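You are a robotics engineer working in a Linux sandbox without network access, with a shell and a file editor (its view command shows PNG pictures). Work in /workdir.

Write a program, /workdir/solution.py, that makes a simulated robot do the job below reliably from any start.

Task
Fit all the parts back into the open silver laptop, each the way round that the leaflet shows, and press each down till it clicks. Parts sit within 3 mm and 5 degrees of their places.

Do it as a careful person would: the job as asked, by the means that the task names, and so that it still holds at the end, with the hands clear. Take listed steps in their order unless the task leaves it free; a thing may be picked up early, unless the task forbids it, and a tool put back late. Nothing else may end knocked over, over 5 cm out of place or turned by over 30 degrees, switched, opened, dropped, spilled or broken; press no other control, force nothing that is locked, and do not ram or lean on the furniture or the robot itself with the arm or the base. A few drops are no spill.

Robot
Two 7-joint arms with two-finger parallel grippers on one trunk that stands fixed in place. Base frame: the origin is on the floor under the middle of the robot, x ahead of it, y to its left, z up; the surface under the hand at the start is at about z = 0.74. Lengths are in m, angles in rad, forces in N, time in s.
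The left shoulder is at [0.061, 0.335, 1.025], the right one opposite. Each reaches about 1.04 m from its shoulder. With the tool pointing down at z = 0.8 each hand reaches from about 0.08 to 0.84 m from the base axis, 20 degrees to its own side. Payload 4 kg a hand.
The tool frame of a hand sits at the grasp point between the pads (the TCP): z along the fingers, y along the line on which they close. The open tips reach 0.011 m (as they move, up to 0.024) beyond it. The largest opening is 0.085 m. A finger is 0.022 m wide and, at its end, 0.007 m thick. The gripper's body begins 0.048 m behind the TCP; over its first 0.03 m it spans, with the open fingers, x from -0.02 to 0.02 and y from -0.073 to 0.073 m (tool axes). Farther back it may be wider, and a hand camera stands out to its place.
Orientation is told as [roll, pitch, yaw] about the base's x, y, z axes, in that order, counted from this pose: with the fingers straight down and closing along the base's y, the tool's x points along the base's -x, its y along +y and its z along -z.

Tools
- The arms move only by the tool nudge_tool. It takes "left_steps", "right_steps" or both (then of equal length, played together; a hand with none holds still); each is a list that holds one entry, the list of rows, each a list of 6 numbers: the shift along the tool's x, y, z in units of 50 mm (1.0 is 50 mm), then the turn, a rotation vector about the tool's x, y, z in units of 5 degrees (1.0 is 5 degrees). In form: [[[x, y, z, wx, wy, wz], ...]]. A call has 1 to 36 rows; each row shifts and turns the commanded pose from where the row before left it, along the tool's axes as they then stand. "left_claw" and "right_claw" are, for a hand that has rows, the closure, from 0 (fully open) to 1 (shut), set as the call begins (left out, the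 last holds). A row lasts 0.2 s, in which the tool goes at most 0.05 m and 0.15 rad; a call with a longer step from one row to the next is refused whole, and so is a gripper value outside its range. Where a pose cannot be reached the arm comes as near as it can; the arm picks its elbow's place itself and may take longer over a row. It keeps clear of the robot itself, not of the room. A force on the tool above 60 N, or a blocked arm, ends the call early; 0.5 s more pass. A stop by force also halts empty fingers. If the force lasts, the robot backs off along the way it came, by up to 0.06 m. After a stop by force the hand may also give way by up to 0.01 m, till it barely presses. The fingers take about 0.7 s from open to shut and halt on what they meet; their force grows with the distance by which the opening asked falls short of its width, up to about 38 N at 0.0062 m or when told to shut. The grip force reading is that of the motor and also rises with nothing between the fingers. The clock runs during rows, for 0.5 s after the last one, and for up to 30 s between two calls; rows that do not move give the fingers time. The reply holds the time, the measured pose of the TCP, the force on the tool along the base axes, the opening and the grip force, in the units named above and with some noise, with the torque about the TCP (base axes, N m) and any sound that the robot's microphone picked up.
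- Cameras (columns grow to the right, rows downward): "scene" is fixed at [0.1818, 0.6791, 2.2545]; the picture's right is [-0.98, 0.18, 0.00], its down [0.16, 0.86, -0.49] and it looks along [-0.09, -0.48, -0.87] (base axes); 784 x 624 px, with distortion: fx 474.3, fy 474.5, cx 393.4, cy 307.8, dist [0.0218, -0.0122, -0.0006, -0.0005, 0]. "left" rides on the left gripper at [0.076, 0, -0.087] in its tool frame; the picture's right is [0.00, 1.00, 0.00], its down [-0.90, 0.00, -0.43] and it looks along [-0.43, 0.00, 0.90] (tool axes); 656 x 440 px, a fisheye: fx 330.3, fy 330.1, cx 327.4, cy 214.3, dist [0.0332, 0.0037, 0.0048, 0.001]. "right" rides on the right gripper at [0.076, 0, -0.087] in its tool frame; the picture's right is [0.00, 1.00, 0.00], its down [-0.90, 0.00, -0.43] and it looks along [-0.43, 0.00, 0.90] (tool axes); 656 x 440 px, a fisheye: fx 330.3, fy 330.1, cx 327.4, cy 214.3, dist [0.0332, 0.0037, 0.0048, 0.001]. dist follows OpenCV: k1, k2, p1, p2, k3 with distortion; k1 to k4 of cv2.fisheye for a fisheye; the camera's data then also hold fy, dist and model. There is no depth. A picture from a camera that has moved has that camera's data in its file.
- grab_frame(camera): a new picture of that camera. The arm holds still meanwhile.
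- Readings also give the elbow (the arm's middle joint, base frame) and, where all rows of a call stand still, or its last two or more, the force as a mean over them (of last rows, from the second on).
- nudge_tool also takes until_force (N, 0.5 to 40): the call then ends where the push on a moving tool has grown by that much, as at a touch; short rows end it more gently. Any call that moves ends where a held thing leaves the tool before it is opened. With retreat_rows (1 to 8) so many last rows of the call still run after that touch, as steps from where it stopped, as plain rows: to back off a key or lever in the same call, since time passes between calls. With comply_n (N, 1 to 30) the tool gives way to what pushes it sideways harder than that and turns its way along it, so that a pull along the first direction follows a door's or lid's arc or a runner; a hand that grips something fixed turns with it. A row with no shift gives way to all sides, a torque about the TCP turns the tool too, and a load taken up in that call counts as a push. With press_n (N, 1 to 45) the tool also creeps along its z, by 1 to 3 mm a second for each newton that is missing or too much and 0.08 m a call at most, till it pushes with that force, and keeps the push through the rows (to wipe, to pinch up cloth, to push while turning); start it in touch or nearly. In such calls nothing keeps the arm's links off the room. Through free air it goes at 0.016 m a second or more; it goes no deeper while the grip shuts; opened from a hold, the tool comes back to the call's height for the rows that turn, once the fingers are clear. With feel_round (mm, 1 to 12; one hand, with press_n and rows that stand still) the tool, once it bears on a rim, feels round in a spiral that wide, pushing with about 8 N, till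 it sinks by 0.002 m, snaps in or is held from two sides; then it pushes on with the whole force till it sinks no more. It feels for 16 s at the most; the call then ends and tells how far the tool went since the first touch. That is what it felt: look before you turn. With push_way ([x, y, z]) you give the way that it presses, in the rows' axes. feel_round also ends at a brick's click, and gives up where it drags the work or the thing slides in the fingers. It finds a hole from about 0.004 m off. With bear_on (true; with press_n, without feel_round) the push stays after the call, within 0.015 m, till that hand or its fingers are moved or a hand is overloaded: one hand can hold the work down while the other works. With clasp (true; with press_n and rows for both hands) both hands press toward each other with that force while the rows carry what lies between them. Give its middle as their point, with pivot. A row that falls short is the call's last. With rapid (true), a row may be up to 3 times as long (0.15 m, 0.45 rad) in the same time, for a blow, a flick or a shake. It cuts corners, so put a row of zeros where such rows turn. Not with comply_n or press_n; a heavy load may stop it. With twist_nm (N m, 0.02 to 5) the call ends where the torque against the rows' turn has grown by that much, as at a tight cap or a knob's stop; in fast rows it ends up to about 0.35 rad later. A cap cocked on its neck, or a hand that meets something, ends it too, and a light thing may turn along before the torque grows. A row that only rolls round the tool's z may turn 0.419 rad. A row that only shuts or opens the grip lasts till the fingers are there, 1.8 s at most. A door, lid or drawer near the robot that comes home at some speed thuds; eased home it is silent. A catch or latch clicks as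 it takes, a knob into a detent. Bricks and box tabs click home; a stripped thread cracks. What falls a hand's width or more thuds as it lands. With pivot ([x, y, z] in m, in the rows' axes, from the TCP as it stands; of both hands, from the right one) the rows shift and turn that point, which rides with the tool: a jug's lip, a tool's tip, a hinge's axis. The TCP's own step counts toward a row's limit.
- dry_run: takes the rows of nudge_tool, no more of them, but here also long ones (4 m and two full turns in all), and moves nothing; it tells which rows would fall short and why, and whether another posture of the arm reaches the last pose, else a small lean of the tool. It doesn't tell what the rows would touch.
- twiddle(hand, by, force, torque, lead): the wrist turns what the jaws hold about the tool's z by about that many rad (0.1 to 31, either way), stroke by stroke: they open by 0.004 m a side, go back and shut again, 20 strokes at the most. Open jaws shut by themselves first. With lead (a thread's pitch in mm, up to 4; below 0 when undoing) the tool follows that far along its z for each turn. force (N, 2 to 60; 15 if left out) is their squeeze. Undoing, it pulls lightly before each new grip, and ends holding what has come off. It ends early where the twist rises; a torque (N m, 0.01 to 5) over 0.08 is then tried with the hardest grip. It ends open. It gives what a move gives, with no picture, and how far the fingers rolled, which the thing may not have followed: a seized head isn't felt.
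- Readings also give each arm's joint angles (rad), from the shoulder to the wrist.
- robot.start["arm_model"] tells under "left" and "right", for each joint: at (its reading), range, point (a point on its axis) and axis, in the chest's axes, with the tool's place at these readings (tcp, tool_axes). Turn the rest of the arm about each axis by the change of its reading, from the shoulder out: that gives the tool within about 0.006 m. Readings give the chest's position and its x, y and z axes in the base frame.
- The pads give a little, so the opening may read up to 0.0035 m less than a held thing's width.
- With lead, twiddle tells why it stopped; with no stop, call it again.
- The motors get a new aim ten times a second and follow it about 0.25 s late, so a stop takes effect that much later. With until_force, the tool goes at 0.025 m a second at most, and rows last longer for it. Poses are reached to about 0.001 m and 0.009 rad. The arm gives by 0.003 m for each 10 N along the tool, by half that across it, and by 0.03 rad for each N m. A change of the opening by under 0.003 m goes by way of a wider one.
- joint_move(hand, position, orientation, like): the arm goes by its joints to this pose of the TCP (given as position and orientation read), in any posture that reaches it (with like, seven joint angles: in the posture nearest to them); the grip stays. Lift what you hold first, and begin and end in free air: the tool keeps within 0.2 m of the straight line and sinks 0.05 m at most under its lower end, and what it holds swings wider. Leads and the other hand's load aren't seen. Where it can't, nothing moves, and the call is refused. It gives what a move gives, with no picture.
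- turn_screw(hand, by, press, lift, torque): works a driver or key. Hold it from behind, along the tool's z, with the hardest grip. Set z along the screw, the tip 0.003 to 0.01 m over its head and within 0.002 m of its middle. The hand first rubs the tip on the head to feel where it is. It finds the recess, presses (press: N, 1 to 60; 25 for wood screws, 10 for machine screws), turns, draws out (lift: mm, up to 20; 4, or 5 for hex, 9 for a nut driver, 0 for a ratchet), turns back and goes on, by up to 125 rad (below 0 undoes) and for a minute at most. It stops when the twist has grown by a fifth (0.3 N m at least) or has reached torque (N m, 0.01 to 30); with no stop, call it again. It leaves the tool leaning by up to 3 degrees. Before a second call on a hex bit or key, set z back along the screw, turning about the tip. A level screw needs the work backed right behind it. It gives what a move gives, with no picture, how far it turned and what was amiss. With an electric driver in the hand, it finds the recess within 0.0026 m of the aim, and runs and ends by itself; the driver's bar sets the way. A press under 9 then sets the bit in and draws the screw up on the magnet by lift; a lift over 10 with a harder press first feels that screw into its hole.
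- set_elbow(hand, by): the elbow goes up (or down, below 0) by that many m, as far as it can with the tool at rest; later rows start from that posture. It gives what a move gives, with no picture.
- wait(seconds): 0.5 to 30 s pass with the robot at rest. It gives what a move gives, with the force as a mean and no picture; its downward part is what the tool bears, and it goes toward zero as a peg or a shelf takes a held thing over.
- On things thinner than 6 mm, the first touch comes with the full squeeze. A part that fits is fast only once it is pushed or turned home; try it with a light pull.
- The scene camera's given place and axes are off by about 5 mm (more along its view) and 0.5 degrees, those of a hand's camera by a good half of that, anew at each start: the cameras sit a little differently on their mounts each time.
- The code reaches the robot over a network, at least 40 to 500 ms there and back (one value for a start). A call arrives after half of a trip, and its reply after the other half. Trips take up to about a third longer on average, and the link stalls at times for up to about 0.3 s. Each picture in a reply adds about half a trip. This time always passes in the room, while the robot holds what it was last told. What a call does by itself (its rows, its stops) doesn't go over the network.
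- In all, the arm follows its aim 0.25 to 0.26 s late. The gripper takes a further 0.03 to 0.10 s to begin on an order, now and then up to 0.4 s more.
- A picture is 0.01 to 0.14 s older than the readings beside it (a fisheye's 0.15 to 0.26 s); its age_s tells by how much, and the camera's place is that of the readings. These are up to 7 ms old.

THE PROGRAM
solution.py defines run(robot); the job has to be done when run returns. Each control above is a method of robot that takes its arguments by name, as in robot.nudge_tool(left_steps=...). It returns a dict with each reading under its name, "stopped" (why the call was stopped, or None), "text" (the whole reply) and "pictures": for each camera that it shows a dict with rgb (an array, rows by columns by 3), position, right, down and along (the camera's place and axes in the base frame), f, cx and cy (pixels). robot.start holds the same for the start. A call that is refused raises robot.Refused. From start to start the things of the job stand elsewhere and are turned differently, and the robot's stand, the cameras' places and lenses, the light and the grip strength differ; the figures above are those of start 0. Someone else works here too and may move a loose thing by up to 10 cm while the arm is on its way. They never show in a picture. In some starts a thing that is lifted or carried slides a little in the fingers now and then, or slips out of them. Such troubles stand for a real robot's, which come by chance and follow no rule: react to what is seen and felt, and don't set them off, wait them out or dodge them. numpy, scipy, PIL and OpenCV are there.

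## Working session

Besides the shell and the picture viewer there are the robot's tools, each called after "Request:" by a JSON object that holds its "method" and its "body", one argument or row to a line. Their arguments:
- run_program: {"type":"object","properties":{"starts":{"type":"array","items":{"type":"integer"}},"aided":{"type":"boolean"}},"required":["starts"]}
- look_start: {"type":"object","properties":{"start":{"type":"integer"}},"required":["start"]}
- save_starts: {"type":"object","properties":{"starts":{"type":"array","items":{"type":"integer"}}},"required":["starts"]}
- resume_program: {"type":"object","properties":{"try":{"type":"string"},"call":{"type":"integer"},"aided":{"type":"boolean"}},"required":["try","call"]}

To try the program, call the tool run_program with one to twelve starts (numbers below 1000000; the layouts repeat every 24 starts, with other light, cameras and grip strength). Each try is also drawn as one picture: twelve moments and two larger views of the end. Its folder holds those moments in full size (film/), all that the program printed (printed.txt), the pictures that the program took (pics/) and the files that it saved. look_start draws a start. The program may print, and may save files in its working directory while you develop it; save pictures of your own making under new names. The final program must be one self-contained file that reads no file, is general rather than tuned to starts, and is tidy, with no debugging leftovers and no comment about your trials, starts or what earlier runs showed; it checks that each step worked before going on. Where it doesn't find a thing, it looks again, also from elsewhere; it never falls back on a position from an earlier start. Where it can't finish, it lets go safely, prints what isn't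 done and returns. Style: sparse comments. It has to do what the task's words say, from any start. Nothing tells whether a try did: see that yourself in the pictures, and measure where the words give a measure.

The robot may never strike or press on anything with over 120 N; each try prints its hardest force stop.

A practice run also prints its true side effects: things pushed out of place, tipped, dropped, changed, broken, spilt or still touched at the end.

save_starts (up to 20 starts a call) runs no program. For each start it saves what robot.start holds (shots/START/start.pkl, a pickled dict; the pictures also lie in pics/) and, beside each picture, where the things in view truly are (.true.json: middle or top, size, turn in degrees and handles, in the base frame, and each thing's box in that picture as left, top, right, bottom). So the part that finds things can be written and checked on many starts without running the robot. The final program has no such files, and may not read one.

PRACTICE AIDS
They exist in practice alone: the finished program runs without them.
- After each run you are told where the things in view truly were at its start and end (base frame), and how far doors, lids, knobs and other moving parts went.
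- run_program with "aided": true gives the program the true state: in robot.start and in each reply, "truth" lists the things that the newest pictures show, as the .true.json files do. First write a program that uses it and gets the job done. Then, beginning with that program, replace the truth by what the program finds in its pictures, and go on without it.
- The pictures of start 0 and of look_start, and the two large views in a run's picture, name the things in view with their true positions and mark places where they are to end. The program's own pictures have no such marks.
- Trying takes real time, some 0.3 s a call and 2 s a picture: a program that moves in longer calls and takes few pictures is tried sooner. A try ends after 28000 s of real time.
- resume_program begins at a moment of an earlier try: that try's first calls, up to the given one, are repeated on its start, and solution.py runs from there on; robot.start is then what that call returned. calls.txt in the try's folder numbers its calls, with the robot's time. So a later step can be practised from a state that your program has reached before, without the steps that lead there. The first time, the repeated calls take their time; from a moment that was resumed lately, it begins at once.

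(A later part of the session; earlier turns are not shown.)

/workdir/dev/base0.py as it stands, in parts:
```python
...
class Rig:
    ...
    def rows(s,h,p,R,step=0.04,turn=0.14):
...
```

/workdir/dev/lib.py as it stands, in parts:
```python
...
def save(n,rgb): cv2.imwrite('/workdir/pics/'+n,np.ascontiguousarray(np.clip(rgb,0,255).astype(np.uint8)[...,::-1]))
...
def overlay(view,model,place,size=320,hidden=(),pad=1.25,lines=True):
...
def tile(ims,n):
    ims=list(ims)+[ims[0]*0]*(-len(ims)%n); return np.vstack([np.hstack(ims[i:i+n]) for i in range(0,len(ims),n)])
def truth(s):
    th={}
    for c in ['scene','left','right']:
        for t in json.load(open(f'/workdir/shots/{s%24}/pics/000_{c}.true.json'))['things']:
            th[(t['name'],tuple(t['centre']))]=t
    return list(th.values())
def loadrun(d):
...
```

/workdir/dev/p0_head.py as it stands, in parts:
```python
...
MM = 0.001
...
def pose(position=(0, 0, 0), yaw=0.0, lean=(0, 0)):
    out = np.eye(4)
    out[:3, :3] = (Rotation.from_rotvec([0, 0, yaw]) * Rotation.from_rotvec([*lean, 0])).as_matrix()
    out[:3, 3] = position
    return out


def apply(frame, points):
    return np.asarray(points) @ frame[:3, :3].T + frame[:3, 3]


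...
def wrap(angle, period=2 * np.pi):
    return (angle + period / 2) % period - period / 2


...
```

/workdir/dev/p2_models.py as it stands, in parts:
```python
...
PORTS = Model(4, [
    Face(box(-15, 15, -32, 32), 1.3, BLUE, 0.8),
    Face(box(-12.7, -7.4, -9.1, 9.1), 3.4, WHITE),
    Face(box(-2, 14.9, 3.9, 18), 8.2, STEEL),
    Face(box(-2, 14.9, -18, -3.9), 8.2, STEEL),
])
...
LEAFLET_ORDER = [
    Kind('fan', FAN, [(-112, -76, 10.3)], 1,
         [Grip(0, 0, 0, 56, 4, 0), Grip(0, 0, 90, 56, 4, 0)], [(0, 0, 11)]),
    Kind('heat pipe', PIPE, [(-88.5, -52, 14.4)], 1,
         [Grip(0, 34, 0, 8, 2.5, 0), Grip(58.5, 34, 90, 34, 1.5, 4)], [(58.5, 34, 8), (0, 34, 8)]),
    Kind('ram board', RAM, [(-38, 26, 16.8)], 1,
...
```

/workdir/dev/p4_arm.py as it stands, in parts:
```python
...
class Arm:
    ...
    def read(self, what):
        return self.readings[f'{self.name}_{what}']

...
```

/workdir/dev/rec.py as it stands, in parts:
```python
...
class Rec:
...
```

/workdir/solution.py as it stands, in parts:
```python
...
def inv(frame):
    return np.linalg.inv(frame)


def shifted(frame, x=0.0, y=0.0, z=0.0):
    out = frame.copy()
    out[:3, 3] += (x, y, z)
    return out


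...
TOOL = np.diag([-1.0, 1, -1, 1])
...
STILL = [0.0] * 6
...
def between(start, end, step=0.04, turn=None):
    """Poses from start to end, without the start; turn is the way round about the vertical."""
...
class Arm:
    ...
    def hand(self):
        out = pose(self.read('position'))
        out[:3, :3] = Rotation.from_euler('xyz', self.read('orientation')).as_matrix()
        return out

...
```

View /workdir/runs/006_start7/film.png

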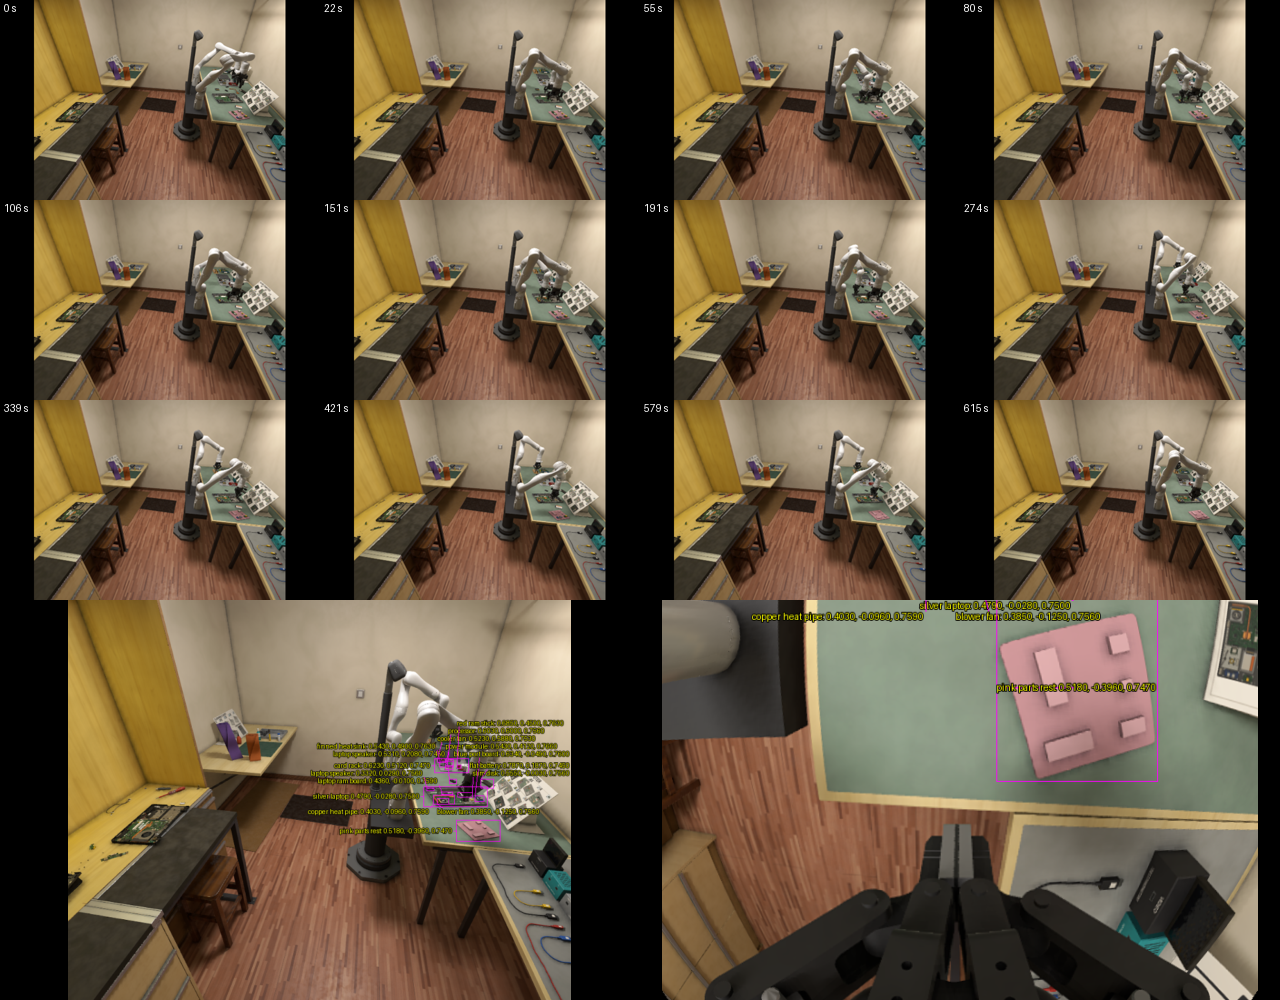

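```bash
cd /workdir/runs/006_start7 && grep -v "^#" log.txt | sed -n '9,200p' | sed 's/np.float64//g; s/np.int64//g' | sed -E "s/\(0\.([0-9]{2})[0-9]+\)/.\1/g; s/'size': \[[^]]*\], //g; s/'name': '[a-z ]*', //g" | cut -c1-250; grep -E "heard|stopped" log.txt | sed -E "s/o=\[[^]]*\]//; s/j=\[[^]]*\]//; s/, 'stopped in row.*//" | cut -c1-250
```

```text
  placed [-0.2, -0.2, 0.2, -0.0, -0.2, -0.3] ((1.0), (74)) [{'centre': [0.384, -0.125, 0.756], 'yaw': 11.0, 'tilt': 0, 'foot_top_z': [0.751, 0.762]}]
  press 0 [-0.0, 1.5, 0.3, 0.1, 0.1, -0.0]
  pressed [0.1, -0.2, 0.2, 0.1, -0.1, -0.3] ((1.0), (83)) [{'centre': [0.384, -0.125, 0.756], 'yaw': 11.0, 'tilt': 0, 'foot_top_z': [0.751, 0.762]}] [384.0, -125.1, 750.3, 0.0, -0.0, 12.0]
  ===== heat pipe
  part [0.2, -0.4, -0.0, 0.0, -0.0, 0.3] ((1.0), (81))
  closed [-0.3, 34.5, -26.7, 0.4, -0.1, -179.8] ((1.0), (34)) exp [-0.3, 34.0, -26.7, 0.4, -0.1, -179.9]
  held [-0.5, 34.5, -26.7, 0.8, -0.9, -179.8] (.94, (32))
  lap [0.1, -0.5, 0.0, 0.0, 0.0, 0.0] (.97, (134))
  held [-0.5, 34.4, -26.5, 0.3, -1.0, -179.9] ((1.0), (34))
  down [0.3, -0.5, 0.4, -0.1, 0.0, -0.2]
  placed [-0.2, 0.4, 0.1, 0.4, -0.8, -0.6] ((1.0), (36)) [{'centre': [0.402, -0.097, 0.759], 'yaw': 11.0, 'tilt': 0, 'foot_top_z': [0.755, 0.763]}]
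  press 0 [-1.4, 0.2, 0.1, -0.1, 0.1, -0.1]
  press 0 [-0.6, -0.3, 0.2, -0.1, -0.0, -0.0]
  pressed [-0.2, -0.0, 0.1, 0.5, -0.8, -0.4] (.97, (37)) [{'centre': [0.402, -0.097, 0.759], 'yaw': 11.0, 'tilt': 0, 'foot_top_z': [0.755, 0.763]}] [402.0, -96.8, 754.4, 0.0, -0.0, 12.0]
  ===== speaker
  part [-0.0, 0.5, -0.0, -0.0, 0.0, 0.2] ((1.0), (106))
  closed [-0.1, 0.3, -26.8, 0.0, -0.1, 180.0] (.98, (69)) exp [-0.2, -0.0, -26.8, -0.0, -0.1, -179.9]
  held [0.0, 0.3, -27.0, 0.1, 0.1, 180.0] (.97, (68))
  lap [0.3, -0.3, -0.0, -0.0, 0.0, 0.0] (.79, (158))
  held [0.0, 0.3, -26.9, 0.0, 0.1, -180.0] (.97, (68))
  down [0.3, -0.5, 0.5, -0.0, 0.1, 0.3]
  placed [0.3, -0.2, 0.0, 0.0, -0.0, 0.4] ((1.0), (56)) [{'centre': [0.531, 0.208, 0.745], 'yaw': 127.0, 'tilt': 0, 'foot_top_z': [0.74, 0.75]}, {'centre': [0.331, 0.029, 0.756], 'yaw': 12.0, 'tilt': 0, 'foot_top_z': [0.751, 0.761]}]
  press 0 [1.1, 1.1, -0.0, 0.5, 0.1, 0.3]
  pressed [0.2, -0.3, -0.0, 0.0, 0.1, 0.8] ((1.0), (61)) [{'centre': [0.531, 0.208, 0.745], 'yaw': 127.0, 'tilt': 0, 'foot_top_z': [0.74, 0.75]}, {'centre': [0.331, 0.029, 0.756], 'yaw': 12.0, 'tilt': 0, 'foot_top_z': [0.751, 0.761]}] [330.9, 29.2, 7
  lap [478.3, -27.9, 740.0, 0.0, -0.0, 12.1] (.87, (1496)) [ 1.91172182  0.83690277 -0.01906792  1.62807996 -3.29342149 -1.19861338]
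  ===== ram board
  part [-0.2, -0.6, -0.0, -0.0, -0.0, 0.7] (.94, (128))
  closed [0.1, 0.4, -22.3, -0.1, -0.1, -179.7] (.97, (107)) exp [0.1, -0.0, -22.3, -0.1, -0.1, -180.0]
  held [0.2, 0.5, -22.4, -0.9, 0.4, -179.6] (.75, (84))
  lap [0.2, -0.0, 0.0, 0.0, -0.0, -0.1] (.93, (208))
  held [0.3, 0.5, -22.1, 0.0, 1.4, -179.4] (.80, (89))
  down [-0.1, -0.2, 1.8, -0.1, 0.1, -0.3]
  placed [-0.2, 0.1, 0.0, -0.0, -0.1, -0.3] (.89, (59)) [{'centre': [0.436, -0.01, 0.76], 'yaw': 11.0, 'tilt': 0, 'foot_top_z': [0.758, 0.762]}]
  press 0 [-0.0, -0.5, -0.6, 0.0, 0.1, -0.0]
  pressed [0.0, -0.2, -0.0, -0.1, 0.2, -0.3] (.90, (68)) [{'centre': [0.436, -0.01, 0.759], 'yaw': 11.0, 'tilt': 0, 'foot_top_z': [0.757, 0.761]}] [435.6, -10.5, 756.8, 0.0, -0.0, 12.1]
  ===== clock cell
  part [-0.5, -0.5, 0.0, -0.0, 0.0, 0.0] (.86, (31))
  closed [-0.2, 0.3, -26.1, 0.2, -0.0, -179.9] ((1.0), (23)) exp [0.2, -0.0, -26.1, 0.2, -0.0, -179.9]
  held [0.1, 0.3, -26.2, -0.0, -0.1, -179.9] ((1.0), (23))
  lap [-0.2, -0.6, 0.0, 0.0, -0.0, -0.0] (.97, (195))
  held [-0.2, 0.4, -26.3, -0.2, -0.6, -179.9] ((1.0), (23))
  down [-0.2, 0.2, 0.7, 0.1, 0.1, -0.1]
  placed [-0.4, -0.3, 0.0, -0.0, -0.0, 0.0] ((0.95), (19)) [{'centre': [0.582, -0.071, 0.757], 'yaw': 15.0, 'tilt': 0, 'foot_top_z': [0.754, 0.76]}]
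  press 0 [-0.4, 1.9, -0.6, 0.4, -0.1, 0.0]
  pressed [0.2, -0.4, 0.0, 0.0, 0.0, 0.0] (.96, (25)) [{'centre': [0.582, -0.072, 0.756], 'yaw': 15.0, 'tilt': 0, 'foot_top_z': [0.753, 0.758]}] [581.6, -71.2, 753.2, 0.0, -0.0, 12.1]
  ===== wifi module
  part [0.1, 0.5, -0.0, 0.0, 0.0, 0.7] ((0.95), (57))
  closed [1.0, -0.0, -24.4, -0.1, 0.1, 93.0] ((0.92), (23)) exp [1.2, 0.0, -24.4, -0.1, 0.1, 89.5]
  held [0.9, 0.0, -24.3, -0.9, 1.6, 91.7] (.91, (22))
  lap [0.2, -0.3, -0.0, 0.0, 0.0, 0.0] (.78, (275))
  held [0.9, 0.0, -24.2, -0.9, 0.8, 92.8] ((0.96), (24))
  down [0.7, -0.1, 4.2, -0.1, -0.1, 0.0]
  placed [0.5, -0.7, 0.0, 0.0, 0.0, 0.6] (.94, (34)) [{'centre': [0.536, -0.079, 0.758], 'yaw': 12.0, 'tilt': 0, 'foot_top_z': [0.756, 0.76]}]
  press 0 [-0.3, -0.3, 0.1, 0.2, -0.1, 0.1]
  pressed [0.3, -0.3, -0.0, 0.0, 0.0, -0.2] (.97, (35)) [{'centre': [0.536, -0.079, 0.757], 'yaw': 12.0, 'tilt': 0, 'foot_top_z': [0.755, 0.759]}] [536.3, -78.9, 754.4, 0.0, -0.0, 12.1]
  ===== charging board
  part [0.5, -0.2, -0.0, 0.0, 0.0, 0.8] (.94, (72))
  closed [-0.2, -0.2, -24.6, 0.1, -0.1, 90.3] (.85, (29)) exp [-0.5, 0.0, -24.6, 0.1, -0.1, 90.3]
  held [-0.3, -0.3, -24.8, 0.3, -1.8, 90.2] (.82, (29))
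  lap [0.7, -0.7, -0.0, -0.0, 0.0, 0.1] (.81, (239))
  held [-0.0, -0.2, -24.9, 0.2, -1.3, 90.4] (.97, (33))
  down [0.7, -0.8, 0.6, 0.1, -0.3, -0.2]
  placed [0.8, -1.0, 0.0, 0.1, 0.1, -0.2] (.97, (38)) [{'centre': [0.62, 0.022, 0.76], 'yaw': 12.0, 'tilt': 0, 'foot_top_z': [0.754, 0.765]}]
  press 0 [0.3, -0.6, 0.5, 0.0, 0.1, 0.1]
  pressed [0.8, -0.9, 0.0, -0.0, 0.1, 0.8] (.94, (49)) [{'centre': [0.62, 0.022, 0.76], 'yaw': 12.0, 'tilt': 0, 'foot_top_z': [0.754, 0.765]}] [619.7, 22.9, 753.2, 0.0, -0.0, 12.1]
  ===== port board
  part [0.8, 0.0, 0.0, -0.0, -0.0, 0.7] (.95, (88))
  closed [0.2, -1.2, -24.3, -0.1, -0.4, 89.0] (.94, (51)) exp [0.5, 0.0, -24.3, -0.1, -0.4, 90.0]
  held [0.2, -0.9, -24.4, -0.2, -2.5, 89.8] (.94, (50))
  lap [0.2, -0.6, -0.0, 0.0, -0.0, -0.0] (.76, (199))
  held [0.2, -0.8, -24.3, -0.4, -2.7, 89.9] (.96, (51))
  down [0.8, 1.4, 3.1, 0.1, -0.1, 0.3]
  placed [-0.2, 0.0, 0.1, 0.3, -0.0, -0.2] (.96, (49)) [{'centre': [0.633, -0.051, 0.76], 'yaw': 12.0, 'tilt': 3, 'foot_top_z': [0.754, 0.765]}]
  press 0 [-0.5, 0.9, 1.9, 0.4, 0.3, -0.2]
  pressed [1.0, 1.3, 0.0, 0.3, 0.1, -0.8] (.95, (59)) [{'centre': [0.634, -0.049, 0.76], 'yaw': 11.0, 'tilt': 3, 'foot_top_z': [0.754, 0.765]}] [633.7, -51.8, 753.2, 0.0, -0.0, 12.1]
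  ===== disk
  part [-0.1, 0.1, -0.0, -0.0, -0.0, 0.3] ((1.0), (118))
  closed [-0.0, 0.4, -22.1, 0.2, -0.0, -179.8] ((1.0), (96)) exp [-0.1, -0.0, -22.1, 0.2, -0.0, -179.9]
  held [-0.3, 0.4, -21.7, 0.1, 0.1, -179.9] ((1.0), (96))
  lap [0.5, -0.4, 0.0, -0.0, -0.0, 0.0] (.73, (138))
  held [-0.4, 0.4, -21.6, 0.0, -0.0, -179.7] (.88, (82))
  down [0.5, -0.3, 3.1, -0.1, 0.3, -0.1]
  placed [0.1, 0.2, 0.1, 0.2, -0.3, 0.3] (.92, (63)) [{'centre': [0.555, -0.003, 0.757], 'yaw': 12.0, 'tilt': 0, 'foot_top_z': [0.753, 0.761]}]
  press 0 [-1.1, -0.1, 0.4, -0.2, 0.3, 0.1]
  pressed [0.5, -0.3, -0.0, 0.5, -0.0, 0.3] (.87, (62)) [{'centre': [0.555, -0.003, 0.756], 'yaw': 12.0, 'tilt': 0, 'foot_top_z': [0.752, 0.76]}] [554.8, -3.3, 750.9, 0.0, -0.0, 12.1]
#38 t=58.2 l n=16 d=[0.1, -0.0, 12.0] {'until_force': 5} p=[384.7, -125.3, 774.6]  F=[-0.7, 0.4, -0.2] w=0.0558 g=13.2  {'stopped': "stopped in row 8 (left hand): touch", 'heard': 'snap'
#46 t=70.5 l n=16 d=[-0.1, 0.0, 12.0] {'until_force': 4} p=[384.1, -126.3, 785.8]  F=[-0.8, -0.2, 0.4] w=0.0001 g=18.5  {'stopped': "stopped in row 10 (left hand): touch"
#80 t=120.8 l n=16 d=[-0.0, -0.0, 12.0] {'until_force': 5} p=[395.0, -63.5, 781.4]  F=[1.3, 0.3, -0.4] w=0.0078 g=16.6  {'stopped': "stopped in row 13 (left hand): touch", 'heard': 'snap'
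#88 t=133.8 l n=16 d=[-0.0, 0.1, 12.0] {'until_force': 4} p=[453.1, -51.0, 786.8]  F=[-0.8, -0.4, 0.9] w=0.0 g=18.2  {'stopped': "stopped in row 12 (left hand): touch"
#100 t=153.4 l n=16 d=[-0.0, 0.1, 12.0] {'until_force': 4} p=[395.4, -63.0, 787.0]  F=[0.0, 0.2, 0.0] w=0.0 g=22.2  {'stopped': "stopped in row 8 (left hand): touch"
#133 t=200.9 l n=16 d=[0.0, 0.0, 12.0] {'until_force': 5} p=[331.3, 29.1, 777.9]  F=[0.9, -0.4, -1.0] w=0.022 g=13.5  {'stopped': "stopped in row 8 (left hand): touch", 'heard': 'snap'
#142 t=213.9 l n=16 d=[-0.0, -0.1, 12.0] {'until_force': 4} p=[330.4, 28.4, 784.8]  F=[0.5, -0.2, 0.4] w=0.0001 g=21.1  {'stopped': "stopped in row 9 (left hand): touch"
#185 t=283.7 r n=16 d=[0.0, -0.0, 12.0] {'until_force': 5} p=[435.7, -10.2, 781.0]  F=[-0.1, 0.1, 0.5] w=0.03 g=14.1  {'stopped': "stopped in row 10 (right hand): touch"
#194 t=297.2 r n=16 d=[0.0, 0.0, 12.0] {'until_force': 4} p=[435.1, -10.3, 784.5]  F=[-0.1, -1.2, -0.8] w=0.0001 g=18.3  {'stopped': "stopped in row 10 (right hand): touch", 'heard': 'snap'
#233 t=352.8 r n=16 d=[-0.0, 0.1, 12.0] {'until_force': 5} p=[581.5, -70.7, 780.1]  F=[0.8, -1.9, 0.8] w=0.0204 g=13.6  {'stopped': "stopped in row 13 (right hand): touch"
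#241 t=365.3 r n=16 d=[0.0, -0.1, 12.0] {'until_force': 4} p=[581.7, -73.6, 782.5]  F=[0.8, 0.6, 1.5] w=0.0002 g=22.2  {'stopped': "stopped in row 9 (right hand): touch", 'heard': 'snap'
#269 t=405.7 r n=16 d=[0.1, -0.1, 12.0] {'until_force': 5} p=[536.7, -77.9, 782.9]  F=[-0.1, -0.7, 1.3] w=0.024 g=4.5  {'stopped': "stopped in row 9 (right hand): touch"
#277 t=417.7 r n=16 d=[0.0, -0.0, 12.0] {'until_force': 4} p=[536.1, -78.9, 783.0]  F=[0.2, -0.9, 0.7] w=0.0 g=18.5  {'stopped': "stopped in row 8 (right hand): touch", 'heard': 'snap'
#316 t=472.9 r n=16 d=[-0.0, -0.1, 12.0] {'until_force': 5} p=[620.8, 22.0, 778.6]  F=[0.9, -0.1, 1.0] w=0.0234 g=6.6  {'stopped': "stopped in row 10 (right hand): touch", 'heard': 'snap'
#324 t=484.9 r n=16 d=[-0.0, 0.0, 12.0] {'until_force': 4} p=[620.6, 23.2, 789.4]  F=[-0.2, -0.4, 0.4] w=0.0002 g=21.5  {'stopped': "stopped in row 8 (right hand): touch"
#355 t=529.4 r n=16 d=[0.0, -0.0, 12.0] {'until_force': 5} p=[635.0, -49.9, 780.7]  F=[-0.2, -0.9, 0.6] w=0.0277 g=7.4  {'stopped': "stopped in row 5 (right hand): touch"
#363 t=541.7 r n=16 d=[-0.0, -0.0, 12.0] {'until_force': 4} p=[635.8, -51.6, 787.8]  F=[0.1, 0.1, 0.7] w=0.0 g=18.5  {'stopped': "stopped in row 9 (right hand): touch"
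#391 t=583.3 r n=16 d=[0.1, -0.0, 12.0] {'until_force': 5} p=[555.0, -3.0, 775.7]  F=[1.3, -0.5, 0.4] w=0.0538 g=13.7  {'stopped': "stopped in row 6 (right hand): touch"
#399 t=596.0 r n=16 d=[-0.0, 0.0, 12.0] {'until_force': 4} p=[555.2, -2.8, 783.9]  F=[0.8, -0.3, -0.1] w=0.0003 g=21.4  {'stopped': "stopped in row 9 (right hand): touch", 'heard': 'snap'
```

```bash
cd /workdir/runs/006_start7 && grep -A45 "===== port" log.txt | sed -E "s/j=\[[^]]*\]//; s/, 'stopped in row.*//; s/\{'until_force': ([0-9]+)\}/uf\1/" | grep "^#" | cut -c1-170; cd /workdir; cat > t.py <<'E'
exec(open('dev/lib.py').read())
V=loadrun(6)
print(list(V))
lap=pose((0.4783,-0.0279,0.74),np.radians(12.1))
goal=lap@pose(np.array(LEAFLET_ORDER[6].bays[0])*MM)
ns=[n for n in V if 344<=n<=376]
print(ns)
save('a.png',tile([overlay(V[n],PORTS,goal,400,pad=1.5,lines=False) for n in ns[:4]],4))
E
python3 t.py; ls -la --time-style=full-iso runs/006_start7 | sed -n '1,8p'
```

```text
#335 t=503.0 r n=13 d=[-443.8, 88.8, 13.7] {'claw': 0.0} p=[500.1, -455.3, 812.2] o=[0.002, 0.0, -2.756] F=[0.7, -0.2, -0.8] w=0.0852 g=0.0  
#336 t=504.2 r n=1 d=[0.0, 0.0, 0.0]  p=[501.0, -454.5, 812.5] o=[0.003, -0.002, -2.754] F=[0.08, 0.14, 0.07] w=0.0852 g=0.1  
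#337 grab right
#338 t=506.4 r n=3 d=[2.1, 1.1, 20.9] {'claw': 0.506} p=[505.4, -454.7, 790.4] o=[0.002, -0.002, -2.745] F=[-0.9, 0.6, 0.4] w=0.0424 g=0.1  
#339 t=508.1 r n=4 d=[-1.9, -0.8, 12.8] uf5 p=[504.8, -454.0, 778.7] o=[-0.007, 0.0, -2.745] F=[0.5, 0.3, 0.3] w=0.0424 g=0.0  
#340 t=509.2 r n=1 d=[-1.7, 0.2, 2.1] uf6 p=[502.6, -455.5, 776.0] o=[0.003, 0.007, -2.745] F=[-0.5, -0.7, -0.4] w=0.0424 g=0.0  
#341 t=510.4 r n=1 d=[1.0, -0.4, -0.6] uf6 p=[503.3, -455.3, 775.7] o=[0.002, -0.002, -2.745] F=[-0.6, -0.6, 0.4] w=0.0424 g=0.0  
#342 t=511.5 r n=1 d=[0.2, -0.5, -0.9] uf6 p=[504.1, -454.2, 777.0] o=[0.002, -0.002, -2.745] F=[-0.1, -0.4, -0.5] w=0.0424 g=0.0  
#343 t=512.7 r n=1 d=[-0.9, 0.2, 0.4] uf6 p=[503.0, -454.3, 776.8] o=[0.002, -0.002, -2.745] F=[-0.4, 0.9, -0.6] w=0.0424 g=0.1  
#344 t=514.1 r n=2 d=[0.0, 0.0, 0.0] {'claw': 0.706} p=[503.7, -454.6, 778.3] o=[-0.007, 0.002, -2.745] F=[-0.07, -0.43, 2.19] w=0.0277 g=5.2  
#345 t=515.3 r n=1 d=[0.0, 0.0, 0.0]  p=[503.7, -454.5, 778.3] o=[-0.007, 0.002, -2.745] F=[0.16, -0.38, 3.15] w=0.0277 g=3.9  
#346 grab right
#347 t=517.5 r n=3 d=[0.1, -0.2, -31.7]  p=[504.5, -453.9, 807.5] o=[-0.005, 0.0, -2.745] F=[0.7, 0.1, -0.4] w=0.0277 g=4.6  
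#348 t=520.6 r n=11 d=[379.5, -90.3, -4.2]  p=[634.9, -54.3, 812.3] o=[-0.009, -0.002, -1.36] F=[0.2, -0.3, -0.4] w=0.0277 g=5.2  
#349 t=521.7 r n=1 d=[0.0, 0.0, 0.0]  p=[634.2, -55.0, 812.6] o=[-0.005, -0.001, -1.362] F=[0.15, 0.03, -0.33] w=0.0277 g=4.9  
#350 grab right
#351 t=524.0 r n=3 d=[3.5, 1.2, 23.0]  p=[633.6, -49.4, 790.6] o=[-0.005, -0.001, -1.362] F=[0.8, -0.2, -0.1] w=0.0277 g=5.0  
#352 t=525.5 r n=3 d=[-2.2, 0.6, 8.0] uf6 p=[634.8, -51.0, 781.9] o=[0.002, -0.002, -1.352] F=[-0.1, -0.4, -0.1] w=0.0277 g=4.8  
#353 t=526.8 r n=1 d=[0.0, 0.0, 0.0]  p=[634.8, -50.7, 782.4] o=[0.003, -0.002, -1.352] F=[-0.38, -0.07, -0.22] w=0.0277 g=5.6  
#354 grab right
#355 t=529.4 r n=16 d=[0.0, -0.0, 12.0] uf5 p=[635.0, -49.9, 780.7] o=[0.002, 0.002, -1.351] F=[-0.2, -0.9, 0.6] w=0.0277 g=7.4  {'stopped': "stopped in row 5 (right hand
#356 t=531.0 r n=2 d=[0.0, 0.0, 0.0] {'claw': 0.588} p=[635.9, -50.6, 780.6] o=[0.002, 0.002, -1.351] F=[0.15, -0.23, 0.26] w=0.0351 g=0.1  
#357 t=532.7 r n=4 d=[0.1, 0.1, -35.0]  p=[634.9, -49.6, 817.7] o=[0.004, 0.002, -1.351] F=[0.2, -0.1, -0.5] w=0.0351 g=0.1  
#358 t=534.5 r n=2 d=[0.0, 0.0, 0.0] {'claw': 0.988} p=[634.7, -49.8, 817.1] o=[0.002, 0.002, -1.351] F=[0.02, -0.24, 0.16] w=0.0 g=20.9  
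#359 t=535.6 r n=1 d=[0.0, 0.0, 0.0]  p=[634.7, -49.8, 817.1] o=[0.002, 0.002, -1.351] F=[0.16, -0.29, 0.29] w=0.0 g=20.9  
#360 grab right
#361 t=537.5 r n=2 d=[-1.8, 0.6, 21.5]  p=[635.9, -52.1, 793.6] o=[0.002, 0.0, -1.351] F=[-0.8, 0.5, -0.8] w=0.0 g=21.4  
#362 t=538.9 r n=2 d=[0.8, -0.0, 4.0] uf6 p=[635.6, -51.5, 790.3] o=[0.002, 0.002, -1.351] F=[0.5, 0.3, -0.1] w=0.0 g=20.9  
#363 t=541.7 r n=16 d=[-0.0, -0.0, 12.0] uf4 p=[635.8, -51.6, 787.8] o=[0.002, 0.002, -1.351] F=[0.1, 0.1, 0.7] w=0.0 g=18.5  {'stopped': "stopped in row 9 (right hand): 
#364 t=543.2 r n=3 d=[-0.0, -0.0, 1.5]  p=[635.9, -51.4, 787.7] o=[0.004, 0.002, -1.351] F=[0.11, -0.38, 1.96] w=0.0 g=18.1  
#365 t=544.7 r n=3 d=[-0.0, -0.0, 1.5]  p=[636.0, -51.3, 787.7] o=[0.004, 0.004, -1.351] F=[-1.06, -0.92, 5.31] w=0.0 g=17.9  
#366 t=546.2 r n=3 d=[-0.0, -0.0, 1.5]  p=[636.1, -51.2, 787.6] o=[0.005, 0.002, -1.352] F=[-0.23, -1.89, 7.71] w=0.0 g=18.3  
#367 t=547.7 r n=3 d=[-0.0, -0.0, 1.5]  p=[636.1, -51.1, 787.7] o=[0.007, 0.003, -1.352] F=[-0.67, -1.06, 9.28] w=0.0 g=18.0  
#368 t=549.3 r n=3 d=[-0.0, -0.0, 1.5]  p=[636.1, -51.1, 787.6] o=[0.007, 0.005, -1.352] F=[-1.36, -1.05, 10.72] w=0.0 g=17.7  
#369 t=550.8 r n=3 d=[-0.0, -0.0, 1.5]  p=[636.4, -50.9, 787.6] o=[0.005, 0.005, -1.352] F=[-4.0, -2.72, 14.08] w=0.0 g=18.0  
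#370 t=552.3 r n=3 d=[-0.0, -0.0, 1.5]  p=[636.5, -50.7, 787.5] o=[0.007, 0.005, -1.355] F=[-3.02, -3.64, 14.99] w=0.0 g=18.7  
#371 t=554.2 r n=5 d=[0.2, 0.3, -45.0]  p=[636.4, -50.7, 822.9] o=[0.003, 0.002, -1.351] F=[-1.0, 0.0, 0.2] w=0.0 g=20.7  
[4, 7, 10, 13, 16, 22, 26, 37, 43, 56, 59, 70, 74, 79, 85, 110, 113, 119, 123, 132, 138, 152, 156, 159, 162, 165, 168, 176, 180, 184, 190, 204, 207, 220, 224, 232, 238, 251, 254, 260, 264, 268, 274, 287, 290, 300, 304, 315, 321, 334, 337, 346, 350, 354, 360, 373, 376, 382, 386, 390, 396, 409]
[346, 350, 354, 360, 373, 376]
total 8852
drwxr-xr-x 4 agent agent    4096 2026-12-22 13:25:37.258647458 +0000 .
drwxr-xr-x 6 agent agent    4096 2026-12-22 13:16:31.406624435 +0000 ..
-rw-r--r-- 1 agent agent    9252 1970-01-01 00:00:00.000000000 +0000 calls.txt
drwxr-xr-x 2 agent agent    4096 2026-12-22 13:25:37.194647455 +0000 film
-rw-r--r-- 1 agent agent 1265161 1970-01-01 00:00:00.000000000 +0000 film.png
-rw-r--r-- 1 agent agent   72921 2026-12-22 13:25:12.387777157 +0000 log.txt
drwxr-xr-x 2 agent agent    4096 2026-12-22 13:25:08.619865262 +0000 pics
```

View /workdir/pics/a.png

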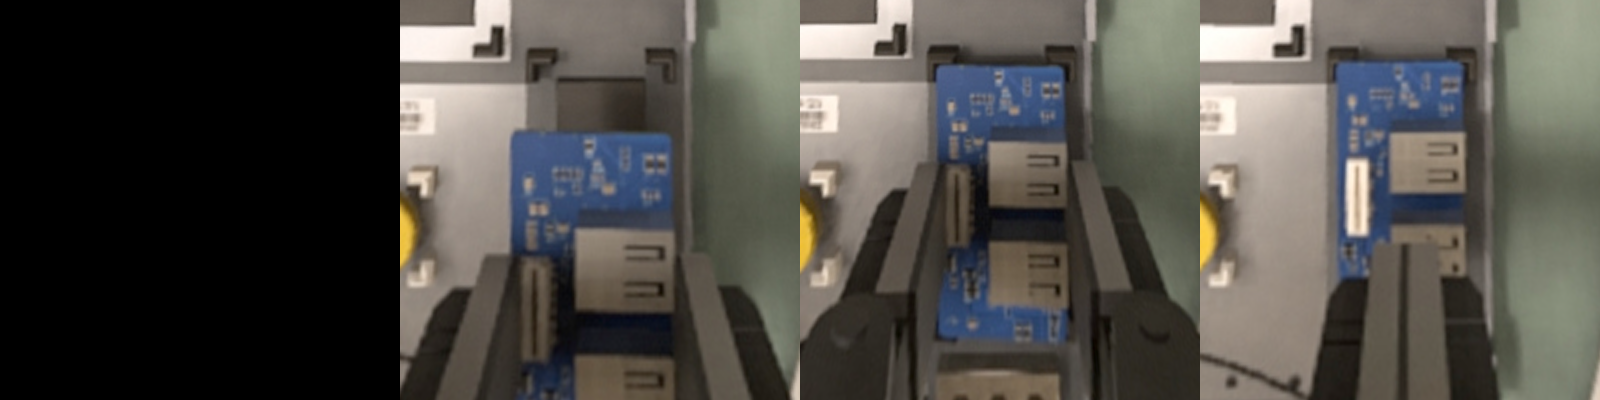

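```bash
cd /workdir; cat > t.py <<'E'
exec(open('dev/lib.py').read())
names=['blower fan','copper heat pipe','laptop ram board','yellow clock cell','wifi module','charging board','blue port board','slim disk','laptop speaker','flat battery']
S={'L':np.array([.06,.33]),'R':np.array([.06,-.33])}
for s in range(24):
    th=truth(s); T={t['name']:t for t in th}; l=T['silver laptop']; lap=pose((*l['centre'][:2],.74),np.radians(l['yaw']))
    lf=T['leaflet']; out=[]
    for k,n in zip(LEAFLET_ORDER,names):
        for i,t in enumerate([t for t in th if t['name']==n]):
            g=k.grips[0]; P=pose((*t['centre'][:2],0),np.radians(t['yaw'])); p=apply(P,(g.x*MM,g.y*MM,0))[:2]
            b=apply(lap,np.add(k.bays[min(i,len(k.bays)-1)],(g.x,g.y,0))*MM)[:2]
            a=min(S,key=lambda a:np.linalg.norm(p-S[a])); dp,db=np.linalg.norm(p-S[a]),np.linalg.norm(b-S[a])
            rel=np.degrees(wrap(np.radians(t['yaw'])-np.arctan2(*(p-S[a])[::-1]),np.pi))
            if dp>.70 or db>.70 or dp<.33 or db<.33: out.append(f"{k.name[:4]}{a} {dp:.2f}@{rel:.0f}"+(f">{db:.2f}" if db>.68 or db<.33 else ''))
    print(s,f"lap{l['centre'][:2]} {l['yaw']:.0f} leaf x{lf['centre'][0]-.0965:.2f} y{lf['centre'][1]:.2f}|",', '.join(out))
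E
python3 t.py
```

```text
Traceback (most recent call last):
  File "/workdir/t.py", line 6, in <module>
    lf=T['leaflet']; out=[]
       ~^^^^^^^^^^^
KeyError: 'leaflet'
```

```bash
cd /workdir; sed -i "s/lf=T\['leaflet'\]/lf=T.get('leaflet',dict(centre=[9,9]))/" t.py; python3 t.py; for s in $(seq 0 23); do echo -n "$s:"; grep -A20 "^--- $s " tl.txt | awk 'NR>1 && /^---/{exit} NR>1' | grep -cE "blower fan|heat pipe|laptop ram|clock cell|wifi module|charging board|blue port|slim disk|laptop speaker|flat battery" | tr '\n' ' '; done
```

```text
0 lap[0.71, -0.048] -90 leaf x8.90 y9.00| fanL 0.84@-76, ram R 0.62@85>0.75, clocR 0.70@88, wifiR 0.71@84, charR 0.70@-88>0.68, speaL 0.54@15>0.78, speaR 0.51@89>0.75, battL 0.67@-2>0.82
1 lap[0.521, 0.025] -179 leaf x8.90 y9.00| speaL 0.50@89>0.71, speaL 0.28@25, battL 0.72@-86
2 lap[0.506, -0.139] -1 leaf x8.90 y9.00| battL 0.86@-62
3 lap[0.64, 0.031] -91 leaf x8.90 y9.00| ram R 0.49@86>0.73, speaL 0.37@49>0.79, battL 0.77@13>0.72
4 lap[0.641, 0.055] -87 leaf x8.90 y9.00| fanR 0.48@52>0.70, ram R 0.50@51>0.74, speaL 0.26@-59, speaL 0.38@56>0.78, battL 0.74@-47>0.71
5 lap[0.63, 0.04] -86 leaf x8.90 y9.00| fanL 0.30@-53, ram R 0.48@88>0.72, speaL 0.37@72>0.78, battL 0.81@-7>0.71
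6 lap[0.635, 0.007] -88 leaf x8.90 y9.00| ram R 0.45@89>0.71, speaL 0.84@-4>0.80, battL 0.69@-89>0.73
7 lap[0.478, -0.028] 12 leaf x0.69 y-0.16| battL 0.74@-58
8 lap[0.619, -0.073] -89 leaf x8.90 y9.00| speaL 0.34@17>0.84, battL 0.81@-14>0.75
9 lap[0.527, -0.04] -167 leaf x8.90 y9.00| speaL 0.46@89>0.75, battL 0.75@37
10 lap[0.54, -0.031] 171 leaf x8.90 y9.00| diskR 0.71@-12, speaL 0.41@65>0.76
11 lap[0.638, -0.025] -90 leaf x8.90 y9.00| speaL 0.37@65>0.70, speaL 0.43@2>0.82, battL 0.76@-46>0.75
12 lap[0.509, -0.01] 10 leaf x8.90 y9.00| clocR 0.71@81, wifiR 0.71@77, charR 0.70@85>0.70, diskR 0.70@79, speaL 0.72@-81, battL 0.81@70
13 lap[0.626, 0.035] -81 leaf x0.79 y0.05| ram R 0.56@60>0.71, diskR 0.33@-50, speaL 0.36@68>0.79, battL 0.79@-59>0.70
14 lap[0.594, -0.088] 91 leaf x8.90 y9.00| fanL 0.46@63>0.81, heatL 0.64@-72>0.75, portR 0.55@-45>0.71, diskR 0.74@-61, speaL 0.76@-82>0.71
15 lap[0.636, 0.022] -86 leaf x0.79 y-0.08| ram R 0.52@-84>0.72, speaL 0.42@-69>0.80, battL 0.77@-74>0.72
16 lap[0.552, -0.041] 7 leaf x0.77 y-0.13| fanL 0.88@9, charR 0.55@84>0.72, diskR 0.72@-1, battL 0.71@-85
17 lap[0.521, 0.017] -162 leaf x8.90 y9.00| diskR 0.84@61, speaL 0.52@-56>0.71, battL 0.71@-5
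18 lap[0.564, 0.023] 176 leaf x0.80 y0.08| diskR 0.71@-32, speaL 0.39@67>0.75, speaL 0.80@-36
19 lap[0.552, -0.069] 177 leaf x0.76 y-0.04| speaL 0.61@-0>0.79, battL 0.75@-88>0.68
20 lap[0.503, 0.036] -83 leaf x0.72 y-0.01| diskR 0.81@28, speaL 0.84@-47
21 lap[0.585, -0.028] -89 leaf x8.90 y9.00| fanL 0.76@-3, speaR 0.43@79>0.75, speaL 0.52@37>0.78, battL 0.39@5>0.70
22 lap[0.636, -0.1] 0 leaf x8.90 y9.00| charR 0.62@-55>0.77, portR 0.55@-50>0.74, diskR 0.72@-82>0.70, speaL 0.56@81>0.79, battL 0.74@-81
23 lap[0.512, 0.079] 25 leaf x8.90 y9.00| charR 0.60@83>0.76, portR 0.51@82>0.74, diskR 0.73@16>0.69, battL 0.80@13
0:11 1:11 2:11 3:11 4:11 5:11 6:11 7:11 8:11 9:11 10:11 11:11 12:11 13:11 14:11 15:11 16:11 17:11 18:11 19:11 20:11 21:11 22:11 23:11 
```

```bash
cd /workdir; cat > dev/e5.py <<'E'
def run(robot):
    robot=Rec(robot); rd=dict(robot.start); out=open('out.txt','w')
    a=Arm(robot,'left',rd); aim=a.hand
    def go(T,step=0.04,pause=0,**o):
        nonlocal aim
        path=between(aim,T,step); rows=[]
        for p,q in zip([aim,*path],path):
            s=TOOL@inv(p)@q@TOOL; rows.append(np.r_[s[:3,3]/.05,Rotation.from_matrix(s[:3,:3]).as_rotvec(degrees=True)/5].tolist())
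        rd.update(robot.nudge_tool(left_steps=[rows+[STILL]*pause],**o)); aim=T
    def err(T):
        e=(a.hand[:3,3]-T[:3,3])*1e3; r=Rotation.from_matrix((a.hand@inv(T))[:3,:3]).as_rotvec()*1e3
        return '(%.1f %.1f %.1f|%.0f %.0f)'%(*e,*r[:2])
    rng=np.random.default_rng(0)
    for base in((0.5,0.05),(0.70,0.05)):
        for mode in('g1','g.5','still','g1','g.5','still','g1p','g.7p'):
            T=pose((base[0]+rng.uniform(-.02,.005),base[1]+rng.uniform(-.02,.02),0.82),rng.uniform(0.5,1.0))
            go(shifted(T,z=0.03)); go(T,0.01); L=[err(T)]
            for i in range(4):
                g={'g1':1,'g.5':.5,'still':0,'g1p':1,'g.7p':.7}[mode]
                go(shifted(aim,*(g*(T[:3,3]-a.hand[:3,3]))),pause=3 if mode[-1]=='p' else 0); L.append(err(T))
            for i in range(2):
                T=shifted(T,z=-0.003); go(shifted(aim,z=-0.003),0.0008,until_force=5); L.append('>'+err(T))
            print(mode,*L,file=out,flush=True)
E
cat dev/p[0-4]_*.py dev/rec.py dev/e5.py > solution.py
```

```text
(no output)
```

Request:
{"method": "run_program", "body": {
  "starts": [8],
  "aided": true
}}

```text
start 8: the program ran to its end; ended at 142 s after 128 calls; force stops 0; side effects: none; picture: runs/007_start8/film.png
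truly, at the start (base frame, m): silver laptop middle [0.619, -0.073, 0.75], turned -89.0 degrees; blower fan middle [0.411, 0.026, 0.745], turned 130.0 degrees; copper heat pipe middle [0.666, 0.224, 0.744], turned -106.0 degrees; laptop ram board middle [0.451, -0.362, 0.756], turned -65.0 degrees; wifi module middle [0.521, -0.309, 0.756], turned -65.0 degrees; yellow clock cell middle [0.542, -0.352, 0.757], turned -65.0 degrees; slim disk middle [0.684, -0.375, 0.744], turned 9.0 degrees; blue port board middle [0.487, -0.433, 0.758], turned -65.0 degrees; charging board middle [0.563, -0.398, 0.76], turned -65.0 degrees; flat battery middle [0.865, 0.263, 0.745], turned -19.0 degrees; laptop speaker middle [0.548, 0.159, 0.745], turned -123.0 degrees; laptop speaker middle [0.337, 0.139, 0.745], turned 162.0 degrees; pink parts rest middle [0.499, -0.374, 0.747], turned -65.0 degrees
truly, at the end (base frame, m): silver laptop middle [0.619, -0.073, 0.75], turned -89.0 degrees; blower fan middle [0.411, 0.026, 0.745], turned 130.0 degrees; copper heat pipe middle [0.666, 0.224, 0.744], turned -106.0 degrees; laptop ram board middle [0.451, -0.362, 0.756], turned -65.0 degrees; wifi module middle [0.521, -0.309, 0.756], turned -65.0 degrees; yellow clock cell middle [0.542, -0.352, 0.757], turned -65.0 degrees; slim disk middle [0.684, -0.375, 0.744], turned 9.0 degrees; blue port board middle [0.487, -0.433, 0.758], turned -65.0 degrees; charging board middle [0.563, -0.398, 0.76], turned -65.0 degrees; flat battery middle [0.865, 0.263, 0.745], turned -19.0 degrees; laptop speaker middle [0.548, 0.159, 0.745], turned -123.0 degrees; laptop speaker middle [0.337, 0.139, 0.745], turned 162.0 degrees; leaflet middle [0.861, -0.075, 0.873], turned -91.0 degrees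; pink parts rest middle [0.499, -0.374, 0.747], turned -65.0 degrees; red ram stick middle [0.685, 0.408, 0.763], turned -90.0 degrees; power module middle [0.543, 0.412, 0.766], turned -90.0 degrees
```

```bash
cd /workdir; cat runs/007*/out.txt
```

```text
g1 (0.4 1.1 0.0|2 1) (-0.0 -0.4 0.5|0 0) (-0.0 -0.2 0.2|0 0) (-0.2 -1.3 -1.0|0 0) (0.2 0.8 0.3|0 0) >(-0.7 0.8 0.1|0 0) >(-0.6 0.7 0.9|0 0)
g.5 (-0.9 -0.5 -0.8|-2 -3) (0.4 0.5 0.7|-2 -3) (0.4 0.5 -0.6|-2 -3) (0.4 -0.5 -0.6|-2 -3) (0.5 -0.6 -0.4|-2 -3) >(0.7 -0.6 -1.0|-2 -3) >(0.4 0.6 0.6|-2 -3)
still (0.4 -0.2 -1.2|-1 -1) (0.5 -0.2 -0.8|-2 -2) (0.5 -0.2 -0.8|-2 -2) (0.5 -0.2 -0.8|-2 -2) (0.5 -0.2 -0.8|-2 -2) >(-0.2 -0.3 -1.9|-2 -2) >(0.4 -0.4 -1.4|-2 -2)
g1 (0.5 2.0 -1.0|-1 5) (-0.1 -1.9 1.5|-2 4) (0.3 0.4 -1.4|-2 4) (-0.9 -0.6 0.1|-2 4) (0.4 0.3 0.0|-2 4) >(0.5 0.1 0.4|-2 4) >(1.2 0.4 0.0|-2 4)
g.5 (0.8 1.1 -2.2|1 2) (0.9 -0.1 -0.6|0 0) (0.9 -0.0 0.2|0 0) (-0.9 0.2 -0.9|1 2) (-0.1 -0.2 0.2|0 0) >(-0.2 -0.2 0.7|1 2) >(0.1 -0.5 0.3|1 2)
still (0.1 1.4 -1.6|3 -0) (0.2 0.9 -1.3|1 -1) (0.1 0.9 -1.3|1 -1) (0.1 1.0 -1.4|1 -1) (0.1 0.9 -1.3|1 -1) >(0.8 0.7 -2.3|1 -1) >(0.6 0.6 -1.7|1 -1)
g1p (1.0 -0.7 -1.5|-1 -3) (0.0 0.6 -0.5|-1 -3) (0.2 0.5 0.4|-2 -3) (0.0 -0.6 0.4|-1 -3) (0.0 0.4 0.4|-2 -3) >(-1.2 0.8 0.0|-1 -3) >(-1.1 -0.6 0.8|0 -2)
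g.7p (-1.3 -0.6 -3.6|0 -3) (1.4 -0.8 -0.1|-1 -4) (0.4 0.2 0.1|-1 -4) (0.3 0.3 0.0|-1 -4) (0.3 0.2 0.0|-1 -4) >(-0.0 1.5 0.5|0 -3) >(-0.0 1.3 0.3|0 -3)
g1 (0.4 -0.3 -1.6|-2 1) (0.1 -0.1 0.0|-2 1) (0.2 -0.1 0.2|-2 1) (0.1 -0.1 0.0|-2 1) (0.1 -0.1 0.0|-2 1) >(-0.8 -0.3 -0.7|-2 1) >(-0.8 0.9 -0.6|-2 1)
g.5 (-0.0 -0.7 -1.4|-3 -0) (0.3 -1.0 -0.9|-1 -1) (0.5 0.2 -0.5|-3 -0) (0.5 1.3 -0.4|-3 -0) (0.6 -0.2 0.0|-1 -1) >(-0.2 -0.0 1.1|-3 -3) >(-0.7 -1.2 0.2|-3 -0)
still (0.4 -0.6 -1.8|-3 -2) (0.4 -0.4 -2.2|-3 -2) (0.4 -0.4 -2.1|-3 -2) (0.4 -0.4 -2.2|-3 -2) (0.4 -0.4 -2.1|-3 -2) >(0.4 -0.5 -3.1|-3 -2) >(-0.1 -1.6 -2.1|-3 -2)
g1 (-0.0 1.0 -1.5|-1 2) (0.7 -1.1 -0.6|-1 2) (-0.5 -0.0 0.6|-1 2) (-0.4 -0.1 -0.9|-1 2) (-0.3 -0.2 -0.7|-1 2) >(1.5 -0.4 -1.0|-1 2) >(0.2 -0.3 -0.1|-1 2)
g.5 (-0.4 0.3 -2.5|-2 1) (0.3 -1.0 -1.6|-2 2) (0.6 0.4 -0.3|-2 1) (0.4 0.3 0.2|-2 2) (-0.5 -0.1 -0.7|-2 1) >(-0.5 0.2 -1.0|-2 1) >(0.3 0.1 -0.5|-2 1)
still (-0.1 -0.6 -2.6|-4 -1) (-0.1 -0.6 -2.3|-4 -1) (-0.1 -0.5 -2.3|-4 -1) (-0.1 -0.5 -2.4|-4 -1) (-0.1 -0.5 -2.4|-4 -1) >(1.5 0.2 -2.7|-4 -0) >(1.3 0.5 -2.8|-4 -0)
g1p (0.9 0.7 -2.6|-3 3) (0.0 -0.3 -0.3|-1 2) (-1.0 -0.2 0.7|-1 2) (0.1 0.8 -0.3|-1 2) (0.8 -0.9 -1.0|-1 2) >(0.6 -0.7 -2.2|-3 3) >(0.4 -0.5 -1.2|-3 3)
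g.7p (0.7 0.7 -3.4|-1 -4) (0.8 0.7 -0.6|-1 -4) (-0.6 -0.2 0.2|-1 -4) (-0.6 -0.2 0.2|-1 -4) (0.6 -0.2 -0.9|-1 -4) >(0.1 -0.4 0.2|-2 -5) >(0.0 -0.4 -1.4|-1 -4)
```

```bash
cd /workdir; grep -h -i -m3 -E "dry|would" runs/00[345]*/printed.txt | cut -c1-700 | head -8; python3 - <<'E'
import pickle
s=pickle.load(open('/workdir/shots/0/start.pkl','rb')); print(list(s)); print(s['text'][:1500])
E
ls runs/005_start7 runs/004_start20
```

```text
{'stopped': None, 'text': 'left hand would fall short: row 2, 3 (row 2: joint 4 at its end (1 is at the shoulder); short by 0.289 m and 0.0 rad; no clear posture reaches the last pose from here)', 'left hand would fall short': 'row 2, 3 (row 2: joint 4 at its end (1 is at the shoulder); short by 0.289 m and 0.0 rad; no clear posture reaches the last pose from here)', 'truth': [{'name': 'silver laptop', 'centre': [0.503, 0.036, 0.75], 'size': [0.34, 0.236, 0.02], 'yaw': -83.0, 'tilt': 0, 'foot_top_z': [0.74, 0.76]}, {'name': 'blower fan', 'centre': [0.435, 0.408, 0.745], 'size': [0.056, 0.056, 0.011], 'yaw': -175.0, 'tilt': 0, 'foot_top_z': [0.74, 0.751]}, {'name': 'copper heat pipe', 'centre
['stopped', 'text', 'time', 'left_position', 'left_orientation', 'left_ft_force', 'left_moment', 'left_opening', 'left_grip_force', 'left_joint angles', 'left_elbow', 'right_position', 'right_orientation', 'right_ft_force', 'right_moment', 'right_opening', 'right_grip_force', 'right_joint angles', 'right_elbow', 'chest position', 'chest axes', 'pictures', 'arm_model']
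time: 0.0
left_position: [0.4507, 0.0911, 1.0337]
left_orientation: [0.0, 0.0, 0.0]
left_ft_force: [1.0, 0.1, 0.0]
left_moment: [-0.02, 0.01, 0.0]
left_opening: 0.0851
left_grip_force: 0.0
left_joint angles: [0.243, 0.412, -0.461, 1.424, 0.183, 1.347, 2.431]
left_elbow: [0.2215, 0.2975, 1.4131]
right_position: [0.4785, -0.3209, 1.0616]
right_orientation: [0.0, -0.002, 0.0]
right_ft_force: [0.1, -0.6, 0.4]
right_moment: [-0.01, 0.0, -0.07]
right_opening: 0.0852
right_grip_force: 0.1
right_joint angles: [-0.764, 0.576, -1.339, 1.473, 0.56, 1.527, 2.581]
right_elbow: [0.2164, -0.4932, 1.3812]
chest position: [0.0, -0.0, 1.0248]
chest axes: [[1.0, 0.0, 0.0], [0.0, 1.0, 0.0], [0.0, 0.0, 1.0]]
runs/004_start20:
calls.txt
film
film.png
pics
printed.txt
shots.pkl
solution.py

runs/005_start7:
calls.txt
film
film.png
pics
printed.txt
shots.pkl
solution.py
```

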